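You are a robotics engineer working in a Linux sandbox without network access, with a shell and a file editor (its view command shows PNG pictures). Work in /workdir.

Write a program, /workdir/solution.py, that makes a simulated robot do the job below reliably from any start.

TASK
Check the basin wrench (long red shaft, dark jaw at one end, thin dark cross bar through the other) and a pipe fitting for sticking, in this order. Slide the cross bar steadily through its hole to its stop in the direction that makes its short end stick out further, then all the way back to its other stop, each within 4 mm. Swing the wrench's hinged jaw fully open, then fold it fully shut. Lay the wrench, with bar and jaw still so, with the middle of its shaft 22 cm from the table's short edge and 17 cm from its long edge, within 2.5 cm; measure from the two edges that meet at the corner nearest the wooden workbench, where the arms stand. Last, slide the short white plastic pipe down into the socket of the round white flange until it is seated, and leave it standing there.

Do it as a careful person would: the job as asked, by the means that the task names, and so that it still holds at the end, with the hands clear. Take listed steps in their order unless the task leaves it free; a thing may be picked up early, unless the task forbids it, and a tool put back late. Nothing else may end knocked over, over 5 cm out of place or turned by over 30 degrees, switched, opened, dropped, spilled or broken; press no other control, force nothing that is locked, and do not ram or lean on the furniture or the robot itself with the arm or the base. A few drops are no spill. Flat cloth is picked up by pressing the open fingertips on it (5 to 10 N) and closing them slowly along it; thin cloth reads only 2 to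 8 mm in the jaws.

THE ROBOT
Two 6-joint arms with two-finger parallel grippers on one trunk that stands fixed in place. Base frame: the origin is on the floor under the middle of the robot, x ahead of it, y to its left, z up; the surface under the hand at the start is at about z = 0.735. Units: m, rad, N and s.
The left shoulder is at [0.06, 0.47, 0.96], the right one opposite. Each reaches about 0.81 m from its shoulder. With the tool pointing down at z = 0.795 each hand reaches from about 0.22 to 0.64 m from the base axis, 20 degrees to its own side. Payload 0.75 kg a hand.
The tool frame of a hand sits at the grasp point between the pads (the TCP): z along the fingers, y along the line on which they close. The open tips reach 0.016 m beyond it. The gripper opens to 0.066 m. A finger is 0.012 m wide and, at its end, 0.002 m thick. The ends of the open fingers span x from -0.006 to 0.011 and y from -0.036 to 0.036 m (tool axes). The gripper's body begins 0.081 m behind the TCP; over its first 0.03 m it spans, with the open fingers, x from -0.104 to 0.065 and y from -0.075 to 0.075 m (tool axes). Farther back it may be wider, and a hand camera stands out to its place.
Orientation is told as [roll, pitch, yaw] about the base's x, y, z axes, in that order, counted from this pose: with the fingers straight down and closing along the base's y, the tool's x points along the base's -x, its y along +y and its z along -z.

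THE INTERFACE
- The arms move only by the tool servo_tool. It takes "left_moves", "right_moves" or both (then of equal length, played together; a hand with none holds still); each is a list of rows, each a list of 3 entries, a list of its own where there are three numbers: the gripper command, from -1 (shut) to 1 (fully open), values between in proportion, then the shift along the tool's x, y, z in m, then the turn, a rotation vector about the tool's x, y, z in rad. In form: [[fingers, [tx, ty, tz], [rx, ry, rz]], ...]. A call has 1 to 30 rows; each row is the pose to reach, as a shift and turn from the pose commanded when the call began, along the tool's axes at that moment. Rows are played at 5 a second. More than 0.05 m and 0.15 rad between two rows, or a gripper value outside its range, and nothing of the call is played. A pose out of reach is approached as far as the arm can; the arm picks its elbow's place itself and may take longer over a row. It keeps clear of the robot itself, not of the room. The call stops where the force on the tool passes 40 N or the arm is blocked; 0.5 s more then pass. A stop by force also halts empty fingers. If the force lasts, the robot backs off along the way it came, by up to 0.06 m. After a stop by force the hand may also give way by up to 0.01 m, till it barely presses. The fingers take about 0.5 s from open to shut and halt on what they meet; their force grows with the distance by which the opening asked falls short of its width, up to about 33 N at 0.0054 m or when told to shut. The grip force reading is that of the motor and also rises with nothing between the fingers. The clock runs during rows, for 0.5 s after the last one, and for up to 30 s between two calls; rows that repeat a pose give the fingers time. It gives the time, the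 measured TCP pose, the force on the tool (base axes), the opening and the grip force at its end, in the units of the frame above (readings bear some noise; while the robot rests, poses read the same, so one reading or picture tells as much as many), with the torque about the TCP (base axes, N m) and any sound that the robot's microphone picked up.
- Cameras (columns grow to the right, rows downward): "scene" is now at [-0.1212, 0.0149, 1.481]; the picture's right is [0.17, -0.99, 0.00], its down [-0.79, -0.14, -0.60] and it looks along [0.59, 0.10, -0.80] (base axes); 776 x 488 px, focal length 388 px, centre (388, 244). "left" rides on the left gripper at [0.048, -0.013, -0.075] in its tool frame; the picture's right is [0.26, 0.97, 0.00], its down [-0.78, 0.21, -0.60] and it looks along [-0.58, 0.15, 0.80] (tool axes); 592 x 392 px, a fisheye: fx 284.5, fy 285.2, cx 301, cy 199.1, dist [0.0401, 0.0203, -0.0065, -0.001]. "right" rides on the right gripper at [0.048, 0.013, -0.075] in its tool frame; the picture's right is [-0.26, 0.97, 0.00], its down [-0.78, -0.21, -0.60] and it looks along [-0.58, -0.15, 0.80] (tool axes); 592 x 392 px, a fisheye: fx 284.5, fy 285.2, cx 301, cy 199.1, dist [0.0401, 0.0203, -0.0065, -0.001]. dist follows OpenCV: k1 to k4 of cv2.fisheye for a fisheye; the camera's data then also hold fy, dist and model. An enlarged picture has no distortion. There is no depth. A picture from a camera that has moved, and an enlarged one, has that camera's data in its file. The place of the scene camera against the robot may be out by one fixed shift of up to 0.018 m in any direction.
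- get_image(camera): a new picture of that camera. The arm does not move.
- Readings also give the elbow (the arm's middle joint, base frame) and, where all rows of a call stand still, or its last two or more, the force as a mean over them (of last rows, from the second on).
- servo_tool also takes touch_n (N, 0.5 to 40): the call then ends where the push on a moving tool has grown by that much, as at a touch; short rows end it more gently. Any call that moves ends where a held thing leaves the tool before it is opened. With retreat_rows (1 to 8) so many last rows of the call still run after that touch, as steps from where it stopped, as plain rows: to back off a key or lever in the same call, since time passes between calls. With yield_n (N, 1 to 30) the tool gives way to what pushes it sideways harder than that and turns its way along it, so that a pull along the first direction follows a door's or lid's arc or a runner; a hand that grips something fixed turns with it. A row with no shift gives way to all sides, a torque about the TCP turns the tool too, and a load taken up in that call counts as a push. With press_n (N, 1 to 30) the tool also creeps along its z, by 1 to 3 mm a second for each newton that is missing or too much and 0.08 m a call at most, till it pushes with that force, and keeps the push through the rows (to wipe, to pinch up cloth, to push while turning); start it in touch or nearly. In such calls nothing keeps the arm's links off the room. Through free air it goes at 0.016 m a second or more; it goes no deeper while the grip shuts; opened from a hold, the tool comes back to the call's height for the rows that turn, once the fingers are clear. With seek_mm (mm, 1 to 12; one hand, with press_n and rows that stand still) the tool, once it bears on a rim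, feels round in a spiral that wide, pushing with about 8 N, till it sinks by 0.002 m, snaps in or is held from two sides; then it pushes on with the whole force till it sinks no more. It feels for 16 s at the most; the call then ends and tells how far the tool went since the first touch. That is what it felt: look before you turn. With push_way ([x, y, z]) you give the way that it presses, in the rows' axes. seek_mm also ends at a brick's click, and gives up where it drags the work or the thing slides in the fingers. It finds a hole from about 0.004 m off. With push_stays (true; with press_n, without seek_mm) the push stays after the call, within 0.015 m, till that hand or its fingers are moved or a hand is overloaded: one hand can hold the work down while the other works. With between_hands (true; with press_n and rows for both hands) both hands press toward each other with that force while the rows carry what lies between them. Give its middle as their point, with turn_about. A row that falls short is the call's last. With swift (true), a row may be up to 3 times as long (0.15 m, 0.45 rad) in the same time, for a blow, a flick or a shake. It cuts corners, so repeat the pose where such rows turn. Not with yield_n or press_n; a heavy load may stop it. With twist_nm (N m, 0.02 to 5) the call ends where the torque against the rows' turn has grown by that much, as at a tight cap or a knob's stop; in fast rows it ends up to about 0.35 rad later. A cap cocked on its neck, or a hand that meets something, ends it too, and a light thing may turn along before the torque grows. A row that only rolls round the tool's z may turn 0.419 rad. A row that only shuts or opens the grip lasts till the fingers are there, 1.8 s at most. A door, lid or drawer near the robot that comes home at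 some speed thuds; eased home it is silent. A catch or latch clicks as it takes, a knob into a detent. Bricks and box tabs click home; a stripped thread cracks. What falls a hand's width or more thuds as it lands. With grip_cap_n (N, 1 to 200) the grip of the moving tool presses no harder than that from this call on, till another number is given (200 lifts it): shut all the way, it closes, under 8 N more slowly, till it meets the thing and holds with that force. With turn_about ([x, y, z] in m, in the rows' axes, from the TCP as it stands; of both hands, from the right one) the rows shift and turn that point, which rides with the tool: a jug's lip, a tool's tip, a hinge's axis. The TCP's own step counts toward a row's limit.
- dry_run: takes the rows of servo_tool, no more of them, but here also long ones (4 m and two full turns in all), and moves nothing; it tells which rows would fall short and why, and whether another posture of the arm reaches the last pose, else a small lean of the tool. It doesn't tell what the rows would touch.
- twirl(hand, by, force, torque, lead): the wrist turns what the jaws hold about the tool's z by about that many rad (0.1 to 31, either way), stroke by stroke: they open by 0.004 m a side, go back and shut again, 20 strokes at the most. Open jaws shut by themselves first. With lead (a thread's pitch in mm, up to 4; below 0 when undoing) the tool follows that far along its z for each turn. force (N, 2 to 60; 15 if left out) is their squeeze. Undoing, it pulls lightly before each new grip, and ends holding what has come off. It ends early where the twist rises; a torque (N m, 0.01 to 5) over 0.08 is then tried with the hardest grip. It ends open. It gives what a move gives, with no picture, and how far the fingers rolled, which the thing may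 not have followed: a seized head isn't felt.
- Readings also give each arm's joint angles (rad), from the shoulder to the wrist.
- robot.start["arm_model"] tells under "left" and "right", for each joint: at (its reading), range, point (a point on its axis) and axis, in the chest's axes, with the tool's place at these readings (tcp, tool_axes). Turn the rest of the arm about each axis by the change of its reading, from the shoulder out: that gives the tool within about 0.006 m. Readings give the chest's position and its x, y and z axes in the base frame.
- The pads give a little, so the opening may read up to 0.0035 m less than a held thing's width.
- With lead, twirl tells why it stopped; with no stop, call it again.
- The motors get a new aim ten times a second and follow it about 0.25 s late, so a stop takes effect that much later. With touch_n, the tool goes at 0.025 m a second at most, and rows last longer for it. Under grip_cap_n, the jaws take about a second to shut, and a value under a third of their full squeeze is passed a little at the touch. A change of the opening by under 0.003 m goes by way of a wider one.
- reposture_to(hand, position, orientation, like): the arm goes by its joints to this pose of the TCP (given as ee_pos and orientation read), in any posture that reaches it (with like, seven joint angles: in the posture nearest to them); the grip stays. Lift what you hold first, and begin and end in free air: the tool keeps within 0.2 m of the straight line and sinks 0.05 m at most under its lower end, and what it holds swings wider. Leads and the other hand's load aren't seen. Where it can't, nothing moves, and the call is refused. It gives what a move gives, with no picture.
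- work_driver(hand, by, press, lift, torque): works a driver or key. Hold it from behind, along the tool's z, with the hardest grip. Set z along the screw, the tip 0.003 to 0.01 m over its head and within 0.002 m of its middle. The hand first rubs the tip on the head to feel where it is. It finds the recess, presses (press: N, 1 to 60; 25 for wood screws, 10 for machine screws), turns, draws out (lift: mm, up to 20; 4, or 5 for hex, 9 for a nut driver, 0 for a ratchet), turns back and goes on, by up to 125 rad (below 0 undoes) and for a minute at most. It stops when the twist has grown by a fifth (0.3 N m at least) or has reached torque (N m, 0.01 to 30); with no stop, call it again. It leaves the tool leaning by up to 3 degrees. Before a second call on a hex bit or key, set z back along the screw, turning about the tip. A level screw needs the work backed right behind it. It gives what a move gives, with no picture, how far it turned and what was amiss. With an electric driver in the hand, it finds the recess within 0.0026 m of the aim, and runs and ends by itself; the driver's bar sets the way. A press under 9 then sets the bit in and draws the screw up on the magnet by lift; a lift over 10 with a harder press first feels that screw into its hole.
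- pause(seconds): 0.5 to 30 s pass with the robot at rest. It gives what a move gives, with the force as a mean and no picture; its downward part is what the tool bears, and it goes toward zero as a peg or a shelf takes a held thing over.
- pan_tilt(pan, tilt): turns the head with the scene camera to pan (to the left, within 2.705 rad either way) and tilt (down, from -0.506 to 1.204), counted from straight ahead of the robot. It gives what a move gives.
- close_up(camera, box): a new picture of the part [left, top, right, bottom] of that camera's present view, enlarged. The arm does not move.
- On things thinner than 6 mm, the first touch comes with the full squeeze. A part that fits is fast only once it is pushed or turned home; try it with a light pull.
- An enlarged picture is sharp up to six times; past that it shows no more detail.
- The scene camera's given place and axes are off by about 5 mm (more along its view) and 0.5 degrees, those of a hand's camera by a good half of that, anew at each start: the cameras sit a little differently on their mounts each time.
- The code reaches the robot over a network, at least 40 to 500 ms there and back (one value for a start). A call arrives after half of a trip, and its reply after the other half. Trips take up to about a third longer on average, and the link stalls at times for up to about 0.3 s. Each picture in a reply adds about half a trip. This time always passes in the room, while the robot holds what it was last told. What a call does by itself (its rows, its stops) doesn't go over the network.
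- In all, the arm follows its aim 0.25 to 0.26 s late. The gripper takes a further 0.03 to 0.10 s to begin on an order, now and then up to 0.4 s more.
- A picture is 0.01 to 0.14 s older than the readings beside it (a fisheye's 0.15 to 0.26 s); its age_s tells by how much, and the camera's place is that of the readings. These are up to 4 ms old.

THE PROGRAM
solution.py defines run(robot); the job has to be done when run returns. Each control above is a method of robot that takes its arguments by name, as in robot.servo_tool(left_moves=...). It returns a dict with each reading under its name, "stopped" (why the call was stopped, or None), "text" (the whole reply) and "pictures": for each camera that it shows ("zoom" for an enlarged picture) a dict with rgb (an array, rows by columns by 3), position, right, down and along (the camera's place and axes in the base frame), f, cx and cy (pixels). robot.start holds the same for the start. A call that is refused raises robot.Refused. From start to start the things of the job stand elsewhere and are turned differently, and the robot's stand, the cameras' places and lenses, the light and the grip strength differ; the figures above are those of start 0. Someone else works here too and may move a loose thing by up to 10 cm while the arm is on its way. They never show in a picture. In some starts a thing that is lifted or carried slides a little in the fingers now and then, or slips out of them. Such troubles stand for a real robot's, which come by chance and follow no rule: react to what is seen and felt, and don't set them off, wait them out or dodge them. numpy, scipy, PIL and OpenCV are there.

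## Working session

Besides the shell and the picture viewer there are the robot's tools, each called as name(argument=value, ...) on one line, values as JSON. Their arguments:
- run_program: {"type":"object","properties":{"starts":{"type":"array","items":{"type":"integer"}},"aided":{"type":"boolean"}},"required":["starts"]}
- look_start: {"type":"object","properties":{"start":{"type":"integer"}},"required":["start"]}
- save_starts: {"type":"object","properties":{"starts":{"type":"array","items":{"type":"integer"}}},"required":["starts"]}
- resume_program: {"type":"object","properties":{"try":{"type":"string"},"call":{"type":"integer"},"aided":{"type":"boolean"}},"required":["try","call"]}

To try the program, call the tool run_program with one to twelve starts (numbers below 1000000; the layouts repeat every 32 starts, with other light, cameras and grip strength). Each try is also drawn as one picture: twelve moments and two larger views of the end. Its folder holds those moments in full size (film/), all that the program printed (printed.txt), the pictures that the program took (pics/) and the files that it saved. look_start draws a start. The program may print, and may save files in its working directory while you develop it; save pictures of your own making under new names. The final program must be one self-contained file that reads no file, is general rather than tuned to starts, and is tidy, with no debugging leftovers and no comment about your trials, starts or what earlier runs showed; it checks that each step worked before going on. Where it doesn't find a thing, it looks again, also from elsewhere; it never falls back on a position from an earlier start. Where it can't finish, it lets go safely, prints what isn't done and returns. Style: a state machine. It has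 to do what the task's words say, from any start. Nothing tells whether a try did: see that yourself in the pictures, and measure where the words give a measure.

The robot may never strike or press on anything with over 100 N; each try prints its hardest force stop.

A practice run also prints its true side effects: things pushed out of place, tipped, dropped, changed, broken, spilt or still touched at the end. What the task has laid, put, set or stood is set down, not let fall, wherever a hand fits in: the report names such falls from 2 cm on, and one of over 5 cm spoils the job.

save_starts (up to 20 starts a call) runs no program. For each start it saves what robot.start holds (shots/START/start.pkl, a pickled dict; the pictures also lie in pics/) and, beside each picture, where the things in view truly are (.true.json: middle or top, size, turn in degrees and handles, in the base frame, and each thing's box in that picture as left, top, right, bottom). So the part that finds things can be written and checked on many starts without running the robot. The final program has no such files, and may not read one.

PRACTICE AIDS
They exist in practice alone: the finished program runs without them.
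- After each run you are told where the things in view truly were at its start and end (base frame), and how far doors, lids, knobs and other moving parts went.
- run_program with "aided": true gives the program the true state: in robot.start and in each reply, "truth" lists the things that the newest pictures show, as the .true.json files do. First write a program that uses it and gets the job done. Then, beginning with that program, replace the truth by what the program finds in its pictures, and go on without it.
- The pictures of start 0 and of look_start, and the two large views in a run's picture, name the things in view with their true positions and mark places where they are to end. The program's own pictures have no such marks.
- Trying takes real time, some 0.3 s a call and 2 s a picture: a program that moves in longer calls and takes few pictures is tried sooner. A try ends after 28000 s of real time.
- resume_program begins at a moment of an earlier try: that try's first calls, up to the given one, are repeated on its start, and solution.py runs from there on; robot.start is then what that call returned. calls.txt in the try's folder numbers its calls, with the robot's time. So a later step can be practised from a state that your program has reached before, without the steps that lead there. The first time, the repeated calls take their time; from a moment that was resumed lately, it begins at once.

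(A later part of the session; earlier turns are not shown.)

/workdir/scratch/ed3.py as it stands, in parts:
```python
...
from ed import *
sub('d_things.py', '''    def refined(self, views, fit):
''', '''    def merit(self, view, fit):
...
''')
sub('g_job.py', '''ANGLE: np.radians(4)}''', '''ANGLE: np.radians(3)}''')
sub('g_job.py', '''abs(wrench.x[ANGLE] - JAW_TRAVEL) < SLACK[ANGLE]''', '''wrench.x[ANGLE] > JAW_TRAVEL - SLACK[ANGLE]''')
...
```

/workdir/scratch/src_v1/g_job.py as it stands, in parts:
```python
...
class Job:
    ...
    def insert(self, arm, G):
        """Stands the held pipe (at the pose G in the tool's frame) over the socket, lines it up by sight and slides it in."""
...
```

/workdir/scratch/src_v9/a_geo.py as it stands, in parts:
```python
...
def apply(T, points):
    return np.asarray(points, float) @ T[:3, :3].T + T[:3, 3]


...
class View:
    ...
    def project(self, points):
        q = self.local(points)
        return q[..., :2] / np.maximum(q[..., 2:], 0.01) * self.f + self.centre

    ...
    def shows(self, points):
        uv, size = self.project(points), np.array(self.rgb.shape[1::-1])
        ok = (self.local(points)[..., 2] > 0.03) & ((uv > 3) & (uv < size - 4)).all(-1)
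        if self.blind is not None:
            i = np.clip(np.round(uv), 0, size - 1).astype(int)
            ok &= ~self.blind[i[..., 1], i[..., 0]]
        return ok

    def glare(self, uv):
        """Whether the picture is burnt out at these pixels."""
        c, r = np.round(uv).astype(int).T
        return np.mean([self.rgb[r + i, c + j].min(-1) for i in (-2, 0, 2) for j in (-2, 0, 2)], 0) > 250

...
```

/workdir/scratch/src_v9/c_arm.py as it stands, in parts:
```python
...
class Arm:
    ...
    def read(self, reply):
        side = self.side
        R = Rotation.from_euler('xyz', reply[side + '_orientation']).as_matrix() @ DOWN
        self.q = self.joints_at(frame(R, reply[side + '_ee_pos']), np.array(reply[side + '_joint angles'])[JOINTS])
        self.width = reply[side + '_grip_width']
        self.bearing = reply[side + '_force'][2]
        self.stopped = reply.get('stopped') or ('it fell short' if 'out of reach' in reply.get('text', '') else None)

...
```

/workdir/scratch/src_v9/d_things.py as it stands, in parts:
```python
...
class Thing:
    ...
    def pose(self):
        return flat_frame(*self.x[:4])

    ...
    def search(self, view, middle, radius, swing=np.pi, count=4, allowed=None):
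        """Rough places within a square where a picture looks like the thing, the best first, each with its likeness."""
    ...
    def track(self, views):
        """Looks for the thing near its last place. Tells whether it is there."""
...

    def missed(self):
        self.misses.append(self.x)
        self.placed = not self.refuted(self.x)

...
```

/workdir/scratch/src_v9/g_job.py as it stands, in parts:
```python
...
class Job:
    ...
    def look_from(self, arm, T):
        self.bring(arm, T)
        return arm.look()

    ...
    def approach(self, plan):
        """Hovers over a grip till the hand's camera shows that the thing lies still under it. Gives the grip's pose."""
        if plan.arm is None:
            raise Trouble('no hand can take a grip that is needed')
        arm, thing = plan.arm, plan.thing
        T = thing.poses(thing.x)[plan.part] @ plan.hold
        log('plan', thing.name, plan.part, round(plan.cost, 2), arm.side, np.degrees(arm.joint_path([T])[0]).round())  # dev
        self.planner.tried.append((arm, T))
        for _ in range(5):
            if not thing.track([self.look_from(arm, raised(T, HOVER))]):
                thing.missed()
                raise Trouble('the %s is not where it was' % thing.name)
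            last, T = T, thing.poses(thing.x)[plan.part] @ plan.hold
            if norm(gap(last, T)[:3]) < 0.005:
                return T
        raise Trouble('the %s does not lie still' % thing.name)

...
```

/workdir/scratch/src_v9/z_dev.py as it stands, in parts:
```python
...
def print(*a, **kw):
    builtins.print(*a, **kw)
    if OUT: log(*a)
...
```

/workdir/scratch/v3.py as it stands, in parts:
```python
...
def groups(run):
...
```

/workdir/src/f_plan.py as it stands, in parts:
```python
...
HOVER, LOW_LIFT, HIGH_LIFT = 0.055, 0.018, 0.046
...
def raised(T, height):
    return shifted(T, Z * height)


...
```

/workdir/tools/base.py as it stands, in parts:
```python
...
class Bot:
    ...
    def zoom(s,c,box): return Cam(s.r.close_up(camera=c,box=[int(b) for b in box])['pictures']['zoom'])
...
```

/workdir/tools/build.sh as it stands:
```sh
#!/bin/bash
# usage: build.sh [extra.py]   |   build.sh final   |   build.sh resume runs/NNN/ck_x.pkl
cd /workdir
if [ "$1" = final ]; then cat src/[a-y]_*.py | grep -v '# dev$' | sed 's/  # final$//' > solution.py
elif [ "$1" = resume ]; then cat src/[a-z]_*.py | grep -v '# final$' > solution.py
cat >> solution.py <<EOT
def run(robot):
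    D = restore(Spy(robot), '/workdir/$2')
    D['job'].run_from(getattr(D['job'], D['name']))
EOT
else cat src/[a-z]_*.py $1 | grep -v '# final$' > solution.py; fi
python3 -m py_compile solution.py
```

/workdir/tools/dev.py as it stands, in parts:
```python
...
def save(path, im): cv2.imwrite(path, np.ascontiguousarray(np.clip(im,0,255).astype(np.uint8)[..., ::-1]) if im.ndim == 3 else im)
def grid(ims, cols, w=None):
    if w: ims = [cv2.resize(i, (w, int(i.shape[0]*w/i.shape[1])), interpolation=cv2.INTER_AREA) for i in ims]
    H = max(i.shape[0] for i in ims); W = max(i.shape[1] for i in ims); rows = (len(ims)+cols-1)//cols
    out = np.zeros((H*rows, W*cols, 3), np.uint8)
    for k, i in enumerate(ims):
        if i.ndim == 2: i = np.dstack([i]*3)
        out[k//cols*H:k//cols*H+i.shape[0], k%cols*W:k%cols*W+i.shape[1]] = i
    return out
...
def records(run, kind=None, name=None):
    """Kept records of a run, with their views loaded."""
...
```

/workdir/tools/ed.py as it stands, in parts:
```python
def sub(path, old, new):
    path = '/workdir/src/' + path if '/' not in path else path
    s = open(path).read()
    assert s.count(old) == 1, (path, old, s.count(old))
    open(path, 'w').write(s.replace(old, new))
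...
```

```bash
cd /workdir; cat src/f_plan.py
```

```text
# ---------------------------------------------------------------- choosing grips and places

HOVER, LOW_LIFT, HIGH_LIFT = 0.055, 0.018, 0.046
TIP_FLOOR = TABLE + 0.0025
ENTRY_TILT = 0.25
HAND_DISCS = np.array([(x, y, -0.081) for x in np.linspace(-0.094, 0.055, 5) for y in np.linspace(-0.065, 0.065, 5)])

Grip = collections.namedtuple('Grip', 'point closing opening width floor leans rolls')
Plan = collections.namedtuple('Plan', 'cost arm thing part grip hold')
NO_PLAN = Plan(np.inf, *[None] * 5)

BAR_GRIPS = [Grip((-0.1206, -0.0225, -0.001), 0.1, 0.030, 0.0089, TIP_FLOOR + 0.001, (0, -0.15, 0.15), (0, -0.12, 0.12))]
JAW_GRIPS = [Grip((-0.001, -0.028, 0), 0, 0.044, 0.026, TIP_FLOOR + 0.001, (0, -0.2, 0.2, -0.4, 0.4), (0, -0.15, 0.15))]
SHAFT_GRIPS = [Grip((x, 0, 0), np.pi / 2, 0.030, 0.016, TIP_FLOOR - 0.0005, (0, -0.25, 0.25, -0.45, 0.45), (0,))
               for x in (0, -0.008, 0.008)]
BOSS_GRIPS = [Grip((0, 0, 0.022), closing, 0.05, 0.031, TABLE + 0.011, (0, -0.3, 0.3, -0.55, 0.55), (0,))
              for closing in np.arange(0, 3.1, np.pi / 6)]
PIPE_GRIPS = [Grip((0, 0, 0), np.pi / 2, 0.042, 0.0195, TIP_FLOOR - 0.0005, (0, -0.25, 0.25, -0.5, 0.5), (0, -0.15, 0.15))]
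SEATING_GRIPS = [PIPE_GRIPS[0]._replace(point=(x, 0, 0), leans=(-0.4, -0.55, -0.7)) for x in (-0.018, 0.018)]
CARRYING_GRIPS = {Wrench: SHAFT_GRIPS, Flange: BOSS_GRIPS, Pipe: PIPE_GRIPS}


def pinch(point, closing, lean, roll, grip):
    """The tool's pose with the point between the fingers and their lowest corner at the grip's floor."""
    R = turn(Z * (closing - np.pi / 2)) @ turn(X * roll) @ turn(Y * lean) @ DOWN
    lowest = min(R[2] @ [x, y * grip.opening / 2, 0] for x in (-0.005, 0.005) for y in (-1, 1))
    depth = (point[2] + lowest - grip.floor) / -R[2, 2]
    return frame(R, point - R @ [0.004, 0, TIP - depth])


def pinches(part, grip):
    """The ways to take a grip of a part that lies at this pose, each with a cost for its slant."""
    point = apply(part, grip.point)
    for flip, lean, roll in itertools.product((0, np.pi), grip.leans, grip.rolls):
        yield 0.6 * abs(lean) + 2.5 * abs(roll), pinch(point, yaw_of(part) + grip.closing + flip, lean, roll, grip)


def hand_discs(T, opening):
    """The room that the open fingers and the hand's body take."""
    fingers = [(0.003, side * (opening / 2 + out), z, radius) for side in (-1, 1)
               for out, z, radius in ((0.001, TIP, 0.005), (0.003, TIP - 0.008, 0.007), (0.006, TIP - 0.02, 0.01))]
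    discs = np.vstack([fingers, np.c_[HAND_DISCS, np.full(len(HAND_DISCS), 0.012)]])
    return np.c_[apply(T, discs[:, :3]), discs[:, 3]]


def raised(T, height):
    return shifted(T, Z * height)


def bar_stroke(x, T, slide):
    return between(T, shifted(T, turn(Z * x[3]) @ Y * (x[4] - slide)), 0.0018)


def jaw_stroke(x, T, angle):
    pivot = apply(flat_frame(*x[:4]), JAW_PIVOT)
    return [swung(T, pivot, Z * a) for a in np.linspace(0, angle - x[5], int(abs(angle - x[5]) / 0.05) + 2)[1:]]


def stand_gap(discs):
    return (discs[:, 0] - discs[:, 3]).min() - STAND_FRONT


def route(thing, target, n):
    """A thing's places on its way to a target. The way bows out where it would pass close by the robot's stand."""
    s = np.linspace(0, 1, n + 1)[1:]
    way = thing.x + np.outer(s, target - thing.x)
    if min(thing.x[0], target[0]) - thing.size < STAND_FRONT + 0.03:
        way[:, 0] += np.clip([0.03 - stand_gap(thing.discs(x)) for x in way], 0, 0.15 * np.minimum(s, 1 - s))
    return way


def carried(thing, target, T, step, angle):
    """The tool's poses that take a thing along its route, from a grip at T."""
    n = int(max(norm((target - thing.x)[:2]) / step, abs(target[3] - thing.x[3]) / angle)) + 1
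    return [flat_frame(*x[:4]) @ inv(thing.pose) @ T for x in route(thing, target, n)]


def upright(place, azimuth):
    """The pose of the pipe with its +x end down at a place."""
    R = turn(Z * azimuth)
    return frame(np.array([-Z, R @ Y, R @ X]).T, place + Z * PIPE_LENGTH / 2)


def heading(T):
    """The level way in which the fingers point."""
    return unit(T[:3, 2] * [1, 1, 0])


def past_socket(T):
    """The tool's pose, from the one T with the pipe seated, at which its camera sees the whole socket in front of the pipe."""
    return shifted(T, heading(T) * 0.022 + Z * 0.045)


def cheapest(options, rough, *finer, most=250):
    """The option with the least sum of costs, and that sum. The finer costs are reckoned only while an option may still win."""
    best, least = None, np.inf
    for cost, option in sorted(((rough(option), option) for option in options), key=first_of)[:most]:
        for more in finer:
            if cost < least - 0.05:
                cost += more(option)
            else:
                break
        else:
            if cost < least:
                best, least = option, cost
    return least, best


class Planner:
    """Weighs arms, grips and places. A cost under 1 is easy; over 2, something is in the way or hard to reach."""

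    def __init__(self, bench, arms):
        self.bench, self.arms = bench, arms
        self.tried, self.blocked = [], []

    def grudge(self, arm, T):
        return sum(other is arm and norm(gap(T, F) * [10, 10, 10, 1, 1, 1]) < 0.2 for other, F in self.tried) * 0.6

    def plan(self, thing, x, body, grips, motion, more=None):
        """The best arm and grip for a motion, which gives the tool's poses that follow the pose of the grip.
        A further cost may be given as a function of the arm and that pose."""
        part = thing.poses(x)[body]

        def reach(option):
            arm, _, _, T = option
            poses = motion(T)
            return arm.cost([raised(T, HOVER), T] + poses + [raised(poses[-1], HOVER)]) + self.grudge(arm, T)

        def room(option):
            _, grip, _, T = option
            return self.bench.crowding(np.vstack([hand_discs(P, grip.opening) for P in [T] + motion(T)]), thing, leeway=0.003)

        def rest(option):
            return more(option[0], option[3]) if more else 0.0

        options = [(arm, grip, slant + 0.03 * k, T) for k, grip in enumerate(grips) for slant, T in pinches(part, grip) for arm in self.arms]
        cost, option = cheapest(options, lambda option: option[2], reach, room, rest)
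        if option is None:
            return NO_PLAN
        arm, grip, _, T = option
        return Plan(cost, arm, thing, body, grip, inv(part) @ T)

    def sliding(self, x, slide):
        wrench = self.bench.wrench
        plan = self.plan(wrench, x, 1, BAR_GRIPS, lambda T: bar_stroke(x, T, slide)[-1:])
        swept = wrench.discs(np.r_[x[:4], slide, x[5]], top=False)[len(wrench.room[0]):-len(wrench.room[2])]
        return plan._replace(cost=plan.cost + 0.5 * self.bench.crowding(swept, wrench) + self.jostling(x, [x[ANGLE]]))

    def swinging(self, x, angle):
        plan = self.plan(self.bench.wrench, x, 2, JAW_GRIPS, lambda T: jaw_stroke(x, T, angle)[::-6][::-1])
        return plan._replace(cost=plan.cost + self.jostling(x, np.linspace(0, angle, 4)))

    def jostling(self, x, angles):
        """Grows as the jaw, at these angles, nears the clutter. The wrench shifts a little while it is worked on."""
        wrench = self.bench.wrench
        discs = np.vstack([wrench.discs(np.r_[x[:ANGLE], angle], top=False)[-len(wrench.room[2]):] for angle in angles])
        return 0.5 * nearness(self.bench.clutter_gap(discs) - 0.01)

    def lifting(self, x):
        wrench = self.bench.wrench
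        return self.plan(wrench, x, 0, SHAFT_GRIPS[:1], lambda T: [T], lambda arm, T: 2.5 * (not arm.can_carry([T, raised(T, LOW_LIFT)], wrench.weight)))

    def passages(self, thing, target):
        """The costs and heights for taking a thing past all that lies on its way to a place, the best first. At no height it is drawn."""
        way = np.vstack([thing.discs(x, top=False) for x in route(thing, target, 11)])
        stand = nearness((stand_gap(way) - 0.004) / 2)
        return sorted((extra + self.bench.crowding(way + [0, 0, lift - 0.008, 0], thing) + self.blocked.count((thing, lift)), lift)
                      for lift, extra in ((LOW_LIFT, 0.2 * stand), (HIGH_LIFT, 0.6 + stand), (0, 1.0)))

    def passage(self, thing, target, passages, arm, T):
        """The best of these passages that an arm has the strength for, from a grip at T."""
        way = [T] + carried(thing, target, T, 0.05, 0.3)
        return next((cost, lift) for cost, lift in passages if not lift or arm.can_carry([T] + [raised(P, lift) for P in way], thing.weight))

    def carrying(self, thing, target):
        """The plan for carrying a thing; its cost leaves out that of the best passage."""
        passages = self.passages(thing, target)
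        return self.plan(thing, thing.x, 0, CARRYING_GRIPS[type(thing)], lambda T: carried(thing, target, T, 0.15, 0.8),
                         lambda arm, T: self.passage(thing, target, passages, arm, T)[0] - passages[0][0])

    def seat(self, arm, hold):
        """The cost and the tool's pose for seating the pipe, with the tool at this pose in the pipe's frame."""
        bench, seat = self.bench, self.bench.flange.x[:3] + Z * PLATE_TOP

        def reach(T):
            tilted = raised(swung(T, seat, np.cross(Z, heading(T)) * ENTRY_TILT), BOSS_TOP)
            return arm.cost([past_socket(T), tilted, T, T @ frame(p=-Z * HOVER)])

        down = np.eye(4) if hold[0, 2] > 0 else flat_frame(0, 0, 0, np.pi)
        poses = [upright(seat, a) @ down @ hold for a in np.arange(-np.pi, np.pi, 0.17)]
        return cheapest(poses, lambda T: abs(wrap(np.arctan2(T[1, 2], T[0, 2]) - arm.azimuth(T[:3, 3]))) * 0.2,
                        lambda T: 2 * nearness((apply(T, HAND_BODY)[:, 2].min() - TABLE - 0.008) / 4),
                        reach, lambda T: bench.crowding(hand_discs(T, 0.03), bench.pipe), most=16)

    def seating_cost(self):
        """A function that gives the plan for seating the pipe from a place."""
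        known = {}

        def seating(x):
            def afterwards(arm, T):
                hold = inv(flat_frame(*x[:4])) @ T
                key = arm.side, round(abs(hold[0, 2]), 2), round(hold[0, 3] * np.sign(hold[0, 2]), 2)
                if key not in known:
                    known[key] = self.seat(arm, hold)[0]
                return known[key]

            return self.plan(self.bench.pipe, x, 0, SEATING_GRIPS, lambda T: [T], afterwards)

        return seating

    def places(self, thing, middle, radius, step, swing, turn_step=0.2):
        s = np.arange(-(radius // step), radius // step + 1) * step
        turns = np.arange(-(swing // turn_step), swing // turn_step + 1) * turn_step
        return [np.r_[middle[:2] + (dx, dy), thing.x[2], thing.x[3] + a, thing.x[4:]]
                for dx, dy, a in itertools.product(s, s, turns) if np.hypot(dx, dy) <= radius]

    def effort(self, thing, x):
        return 2 * norm((x - thing.x)[:2]) + 0.2 * abs(x[3] - thing.x[3])

    def free_place(self, thing, options, avoid, *finer, but=(), margin=0.006):
        """The cost and the best of these places to carry a thing to, clear of all else and of the discs to avoid."""
        bench = self.bench

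        def rough(x):
            discs = thing.discs(x, top=False) + [0, 0, 0, margin]
            return self.effort(thing, x) + bench.exposure(discs) + bench.crowding(discs, thing, *but) + nearness(disc_gap(discs, avoid))

        return cheapest(options, rough, lambda x: self.passages(thing, x)[0][0], *finer, lambda x: self.carrying(thing, x).cost)

    def berth(self, flange_home):
        """How the wrench is to lie at the goal. Being in the way counts against the pipe's and the flange's present places."""
        bench = self.bench
        wrench, pipe, flange = bench.wrench, bench.pipe, bench.flange

        def rough(x):
            discs = wrench.discs(x, top=False)
            in_way = disc_gap(discs, flange.discs())
            shift = max(0.0, PLATE_RADIUS + 0.008 - (norm(discs[:, :2] - flange_home[:2]) - discs[:, 3]).min())
            return (self.effort(wrench, x) + (norm(x[:2] - bench.goal[:2]) / 0.012) ** 2 + 0.1 * bench.exposure(discs)
                    + nearness(bench.clutter_gap(discs) - 0.006) + min(1.0, nearness(disc_gap(discs, pipe.discs()) - 0.006))
                    + min(nearness(in_way - 0.002), 1 + (shift / 0.032) ** 4))

        def reach(x):
            move, passages = flat_frame(*x[:4]) @ inv(wrench.pose), self.passages(wrench, x)
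            ways = [(slant, arm, T) for slant, T in pinches(wrench.pose, SHAFT_GRIPS[0]) for arm in self.arms]
            return cheapest(ways, first_of, lambda way: way[1].cost([way[2], move @ way[2]]),
                            lambda way: self.passage(wrench, x, passages, *way[1:])[0])[0]

        return cheapest(self.places(wrench, bench.goal, 0.0121, 0.004, 1.3, 0.1), rough, reach)
```

```bash
cd /workdir; cp -r src scratch/src_v10; python3 - <<'E'
import sys; sys.path.insert(0,'tools')
from ed import *
sub('g_job.py', '''        """Hovers over a grip till the hand's camera shows that the thing lies still under it. Gives the grip's pose."""''',
'''        """Hovers over a grip till the hand's camera shows that the thing lies still under it. Gives the grip's pose.
        Where the picture is burnt out, the scene camera is believed."""''')
sub('g_job.py', '''            if not thing.track([self.look_from(arm, raised(T, HOVER))]):
                thing.missed()''', '''            view = self.look_from(arm, raised(T, HOVER))
            if not thing.track([view]) and not thing.lost_in_glare(view):
                thing.missed()''')
sub('d_things.py', '''    def missed(self):''', '''    def lost_in_glare(self, view):
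        points = apply(self.pose, self.core)
        return view.glare(view.project(points[view.shows(points)])).sum() > 0.5 * len(points)

    def missed(self):''')
E
cat > scratch/m5.py <<'E'
import sys; sys.path.insert(0,'tools')
from dev import *
for run in sorted(glob.glob('runs/05[48]_*')):
    s=[]
    for r in records(os.path.basename(run),'track'):
        v=r['views'][0] if r['views'] else None
        if v is not None and v.joints is not None:
            t={'w':Pipe,'b':Wrench,'f':Flange}[r['name'][0]](); t.x=r['x']
            p=apply(t.pose,t.core); p=p[v.shows(p)]
            g=v.glare(v.project(p)).sum() if len(p) else 0
            if g: s.append('%s %d/%d/%d'%(r['name'][0],g,len(p),len(t.core)))
    print(os.path.basename(run), s)
E
python3 scratch/m5.py; tools/build.sh resume runs/058_start276/ck_155_seat_pipe.pkl
```

```text
054_start200 []
054_start207 []
054_start212 []
054_start213 ['w 2/21/21']
054_start214 []
054_start215 []
054_start216 ['w 5/21/21']
054_start217 []
054_start218 ['w 13/21/21', 'w 13/21/21', 'w 14/21/21']
054_start219 []
054_start220 ['w 3/21/21']
054_start221 ['w 3/21/21', 'w 5/21/21']
058_start256 ['w 6/21/21']
058_start257 []
058_start258 ['f 2/16/16', 'f 4/16/16']
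058_start259 ['f 3/16/16', 'f 3/16/16']
058_start261 []
058_start273 []
058_start276 ['b 1/26/26', 'b 1/17/26', 'w 21/21/21', 'w 21/21/21']
058_start277 ['w 1/21/21', 'w 1/21/21']
058_start278 ['w 1/21/21']
058_start280 []
058_start283 []
058_start287 ['w 7/21/21']
```

```bash
cd /workdir; sed -i 's/.sum() > 0.5 \* len(points)/.sum() > 0.8 * len(points)/' src/d_things.py; tools/build.sh resume runs/058_start276/ck_155_seat_pipe.pkl
```

```text
(no output)
```

resume_program(try="058_start276", call=155, aided=true)

```text
start 276: the program ran to its end; ended at 450 s after 35 calls; force stops 0; side effects: none; picture: runs/059_start276/film.png
truly, at the start (base frame, m): wrench cross bar middle [0.305, 0.009, 0.744], slid to 0.008 (shut 0.0, open 0.03); wrench jaw middle [0.524, 0.176, 0.746], turned to 0.2 degrees (shut 0.0, open 60.0); basin wrench middle [0.415, 0.08, 0.745], turned 46.0 degrees; white pipe stub middle [0.396, -0.102, 0.746], turned 132.0 degrees; socket flange middle [0.476, -0.046, 0.751], turned -156.0 degrees; bagged supply tube middle [0.379, 0.251, 0.745], turned 43.0 degrees; rubber eraser block middle [0.552, -0.177, 0.747], turned 35.0 degrees; large roller wheel middle [0.537, 0.104, 0.747], turned to 0.7 degrees (shut 0.0, open 360.0); square key middle [0.58, -0.175, 0.742], turned -56.0 degrees; rubber stopper middle [0.574, -0.202, 0.746], turned 45.0 degrees; carpenter pencil middle [0.604, -0.139, 0.741], turned 27.0 degrees; steel coupler middle [0.604, -0.177, 0.744], turned 45.0 degrees; midget wrench pouch middle [0.622, 0.021, 0.738], turned 44.0 degrees; rubber washer middle [0.623, -0.156, 0.74], turned 45.0 degrees; large socket middle [0.636, -0.143, 0.748], turned 45.0 degrees; brad box middle [0.604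, 0.317, 0.746], turned 108.0 degrees
truly, at the end (base frame, m): wrench cross bar middle [0.281, 0.045, 0.744], slid to 0.0002 (shut 0.0, open 0.03); wrench jaw middle [0.557, 0.052, 0.746], turned to 0.0 degrees (shut 0.0, open 60.0); basin wrench middle [0.414, 0.034, 0.745], turned 12.0 degrees; folding table top [0.778, -0.141, 0.735], turned -45.0 degrees; white pipe stub middle [0.483, -0.037, 0.796], turned 101.0 degrees; socket flange middle [0.483, -0.038, 0.751], turned -156.0 degrees; bagged supply tube middle [0.379, 0.251, 0.745], turned 43.0 degrees
truly, parts that move: wrench cross bar slides from 0 (shut) to 30 (open) mm: 8 at the start, -0 to 30 on the way, 0.2 at the end; wrench jaw turns from 0 (shut) to 60 (open) degrees: 0.2 at the start, 0 to 60 on the way, 0 at the end; large roller wheel turns from 0 (shut) to 360 (open) degrees: 0.7 at the start, 0.7 to 0.7 on the way, 0.7 at the end; left tool box latch turns from 0 (shut) to 100 (open) degrees: 84 at the start, 84 to 84 on the way, 84 at the end
The job is done.
```

```bash
cd /workdir; cut -c1-200 runs/059_start276/out.txt; cat > scratch/m6.py <<'E'
import sys; sys.path.insert(0,'tools')
from dev import *
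ims=[cv2.imread(p)[...,::-1] for p in sorted(glob.glob('runs/059_start276/pics/*zoom.png'))]
print(len(ims))
save('scratch/o.png', grid(ims[:8],4,450))
E
python3 scratch/m6.py
```

```text
== seat_pipe W 414,34,745 y12 t0 | 0.0002 | 0.0 | P 396,-102,746 y132 t0 | F 476,-46,751 y-156 t0
plan white pipe 0 0.5 right [ 61.  53.  71. -32.  70. 124.]
   track white pipe [(0.01, 0.32, [-14.0, -8.0, 0.0, -229.0])]
   down [-0.8  0.4 -1.7 -1.8  5.2  1.1]
   down [-1.2 -0.4 -1.1 -2.4  5.6 -1.5]
   down [-0.2  1.7  0.7  4.8 -1.8 -2.3]
   held 0.02 [ 0.6  2.7  0.5  7.8 -4.8  0.3] W 414,34,745 y12 t0 | 0.0002 | 0.0 | P 397,-101,746 y131 t2 | F 476,-46,751 y-156 t0
== find_socket W 414,34,745 y12 t0 | 0.0002 | 0.0 | P 498,-39,841 y-66 t90 | F 476,-46,751 y-156 t0
   pipe [  1.4   0.3   0.5   0.  -11.6] 0.64
   socket [-1.8  3.1 -3. ] [0.66, 0.71]
   off [22.1  4.7 21.4]  P 497,-40,840 y-67 t90 | F 476,-46,751 y-156 t0
== enter_socket W 414,34,745 y12 t0 | 0.0002 | 0.0 | P 497,-40,840 y-67 t90 | F 476,-46,751 y-156 t0
   weave [-0.9  1.4 -1.2]  P 487,-39,815 y14 t75 | F 474,-42,751 y-156 t0
   weave [ 1.4  0.3 -1.6]  P 489,-40,815 y15 t75 | F 476,-43,751 y-156 t0
   weave [ 2.4  0.2 -1.8]  P 490,-39,815 y16 t75 | F 477,-43,751 y-155 t0
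   weave [ 4.3  1.5 -2.2]  P 492,-38,815 y15 t75 | F 479,-42,751 y-156 t0
   weave [ 6.9  2.7 -2.4]  P 494,-37,814 y17 t75 | F 482,-41,751 y-156 t0
== push_home W 414,34,745 y12 t0 | 0.0002 | 0.0 | P 494,-37,814 y17 t75 | F 482,-41,751 y-156 t0
   in [-1.2  0.2 -0.4 -3.5  8.6  1.1] W 414,34,745 y12 t0 | 0.0002 | 0.0 | P 480,-41,804 y-13 t89 | F 479,-40,751 y-157 t0
   in [ 1.1  2.4  3.3  7.  -6.   3.4] W 414,34,745 y12 t0 | 0.0002 | 0.0 | P 483,-38,796 y-56 t90 | F 482,-38,751 y-156 t0
   socket [-0.3  4.9  1.2] [0.53, 0.71]
== check_all W 414,34,745 y12 t0 | 0.0002 | 0.0 | P 483,-37,796 y101 t90 | F 483,-38,751 y-156 t0
   stands [485.6 -36.2  -1.    2.4   9.7] [0.86, 0.83, 0.99]
   track basin wrench [(0.34, 0.76, [-0.0, -1.0, 0.0, 7.0])]
   parts [0.63, 0.79, 0.84] [ 0.1  0.1  0.   0.9  0.3 12.2] slide 0.6 jaw 1.9 0.1 0.89
off goal [ 0.7 -6.9]
The job is done.
6
```

View /workdir/scratch/o.png

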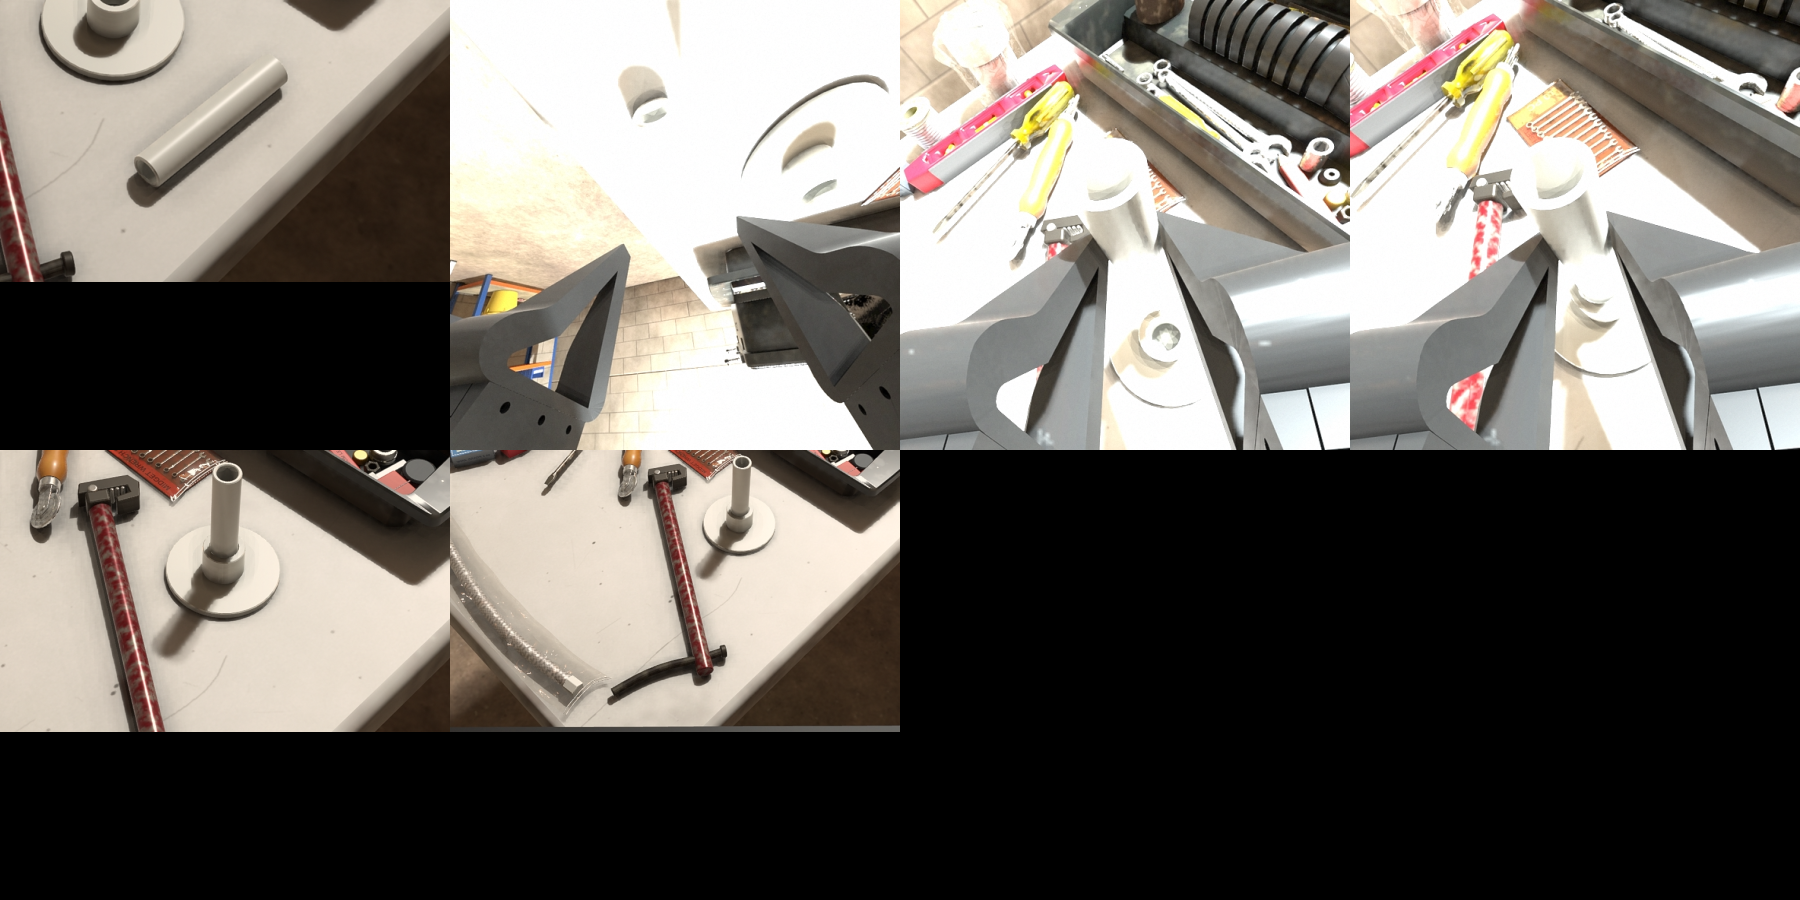

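```bash
cd /workdir; cat > scratch/m7.py <<'E'
import glob,re,numpy as np
for d in sorted(glob.glob('runs/0[45]*_start*')):
    try: L=open(d+'/out.txt').read().split('\n')
    except: continue
    F=[(l.split()[1], np.array(list(map(int,m.groups())))) for l in L if l.startswith('==') for m in [re.search(r'F (-?\d+),(-?\d+),',l)] if m]
    if len(F)<3: continue
    ds=[(n,round(float(np.hypot(*(p-F[0][1]))))) for n,p in F]
    out=[ds[0]]
    for n,v in ds[1:]:
        if abs(v-out[-1][1])>1: out.append((n,v))
    if max(v for _,v in ds)>20: print(d[5:], int(d.split('start')[1])%32, out)
E
python3 scratch/m7.py
```

```text
045_start65 1 [('set_up', 0), ('check_wrench', 23), ('push_home', 21), ('check_all', 23)]
045_start74 10 [('set_up', 0), ('check_wrench', 27), ('survey', 103), ('check_all', 100)]
045_start78 14 [('set_up', 0), ('check_wrench', 33)]
046_start88 24 [('set_up', 0), ('check_wrench', 26), ('check_all', 29)]
048_start103 7 [('set_up', 0), ('check_wrench', 25)]
048_start80 16 [('set_up', 0), ('slide_bar_back', 64), ('push_home', 60), ('check_all', 58)]
048_start97 1 [('set_up', 0), ('check_wrench', 25), ('push_home', 23)]
048_start98 2 [('set_up', 0), ('check_wrench', 32)]
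048_start99 3 [('set_up', 0), ('check_wrench', 39)]
050_start206 14 [('set_up', 0), ('check_wrench', 39), ('check_all', 36)]
054_start214 22 [('set_up', 0), ('check_wrench', 26)]
054_start216 24 [('set_up', 0), ('slide_bar_back', 70)]
055_start225 1 [('set_up', 0), ('check_wrench', 23)]
055_start226 2 [('set_up', 0), ('check_wrench', 28), ('push_home', 26)]
055_start227 3 [('set_up', 0), ('slide_bar_back', 87), ('check_all', 84)]
055_start231 7 [('set_up', 0), ('check_wrench', 37), ('check_all', 40)]
057_start241 17 [('set_up', 0), ('check_wrench', 25), ('check_all', 22)]
058_start257 1 [('set_up', 0), ('recover', 23), ('check_all', 27)]
058_start258 2 [('set_up', 0), ('check_wrench', 27)]
058_start259 3 [('set_up', 0), ('check_wrench', 40), ('check_all', 43)]
058_start273 17 [('set_up', 0), ('check_wrench', 31), ('check_all', 33)]
058_start278 22 [('set_up', 0), ('check_wrench', 22), ('push_home', 17), ('check_all', 15)]
058_start280 24 [('set_up', 0), ('check_wrench', 33), ('push_home', 29), ('check_all', 31)]
```

```bash
cd /workdir; tools/build.sh final; python3 tools/unused.py; wc -l solution.py; cp solution.py scratch/final_v11.py; rm -rf scratch/src_v11; cp -r src scratch/src_v11
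```

```text
unused {}
undefined ['trouble']
local unused merit {'view'}
local unused adopt {'views'}
local unused merit {'view'}
local unused on_table {'yaws'}
190     L = np.log(cv2.GaussianBlur(rgb.astype(np.float32), (0, 0), 1.0) + 6)
474         """How far the hand keeps from the robot's stand and the arm's own foot."""
609             pixels = np.sign(pixels) * softness * np.sqrt(np.log1p((pixels / softness) ** 2))
653     keep = np.flatnonzero(ok)[::max(1, int(ok.sum()) // 80)]
654     return a[keep], b[keep]
721         L = np.log(rgb + 6.0) - np.log(white + 6.0)
887         L = np.log(rgb + 6.0) - np.log(white + 6.0)
994         L = np.log(rgb + 6.0) - np.log(white + 6.0)
1111             L = (np.log(rgb + 6.0) - np.log(view.white + 6.0)).astype(np.float32)
1143         """How far discs (x, y, the height of their bottom, radius) keep from the clutter."""
1148         """How far points must keep over the table to pass the tall things; it falls off steeply beside them."""
1500             marks = [(thing, thing.x) for thing in (self.wrench, self.flange) if bench.confirm(thing)]
1507             self.line_up(arm, views, [thing for thing, x in marks if bench.confirm(thing) and norm((thing.x - x)[:2]) < 0.003])
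1708         """Tells, and keeps in mind, whether the scene camera shows the pipe seated."""
longest line 153
1919 solution.py
```

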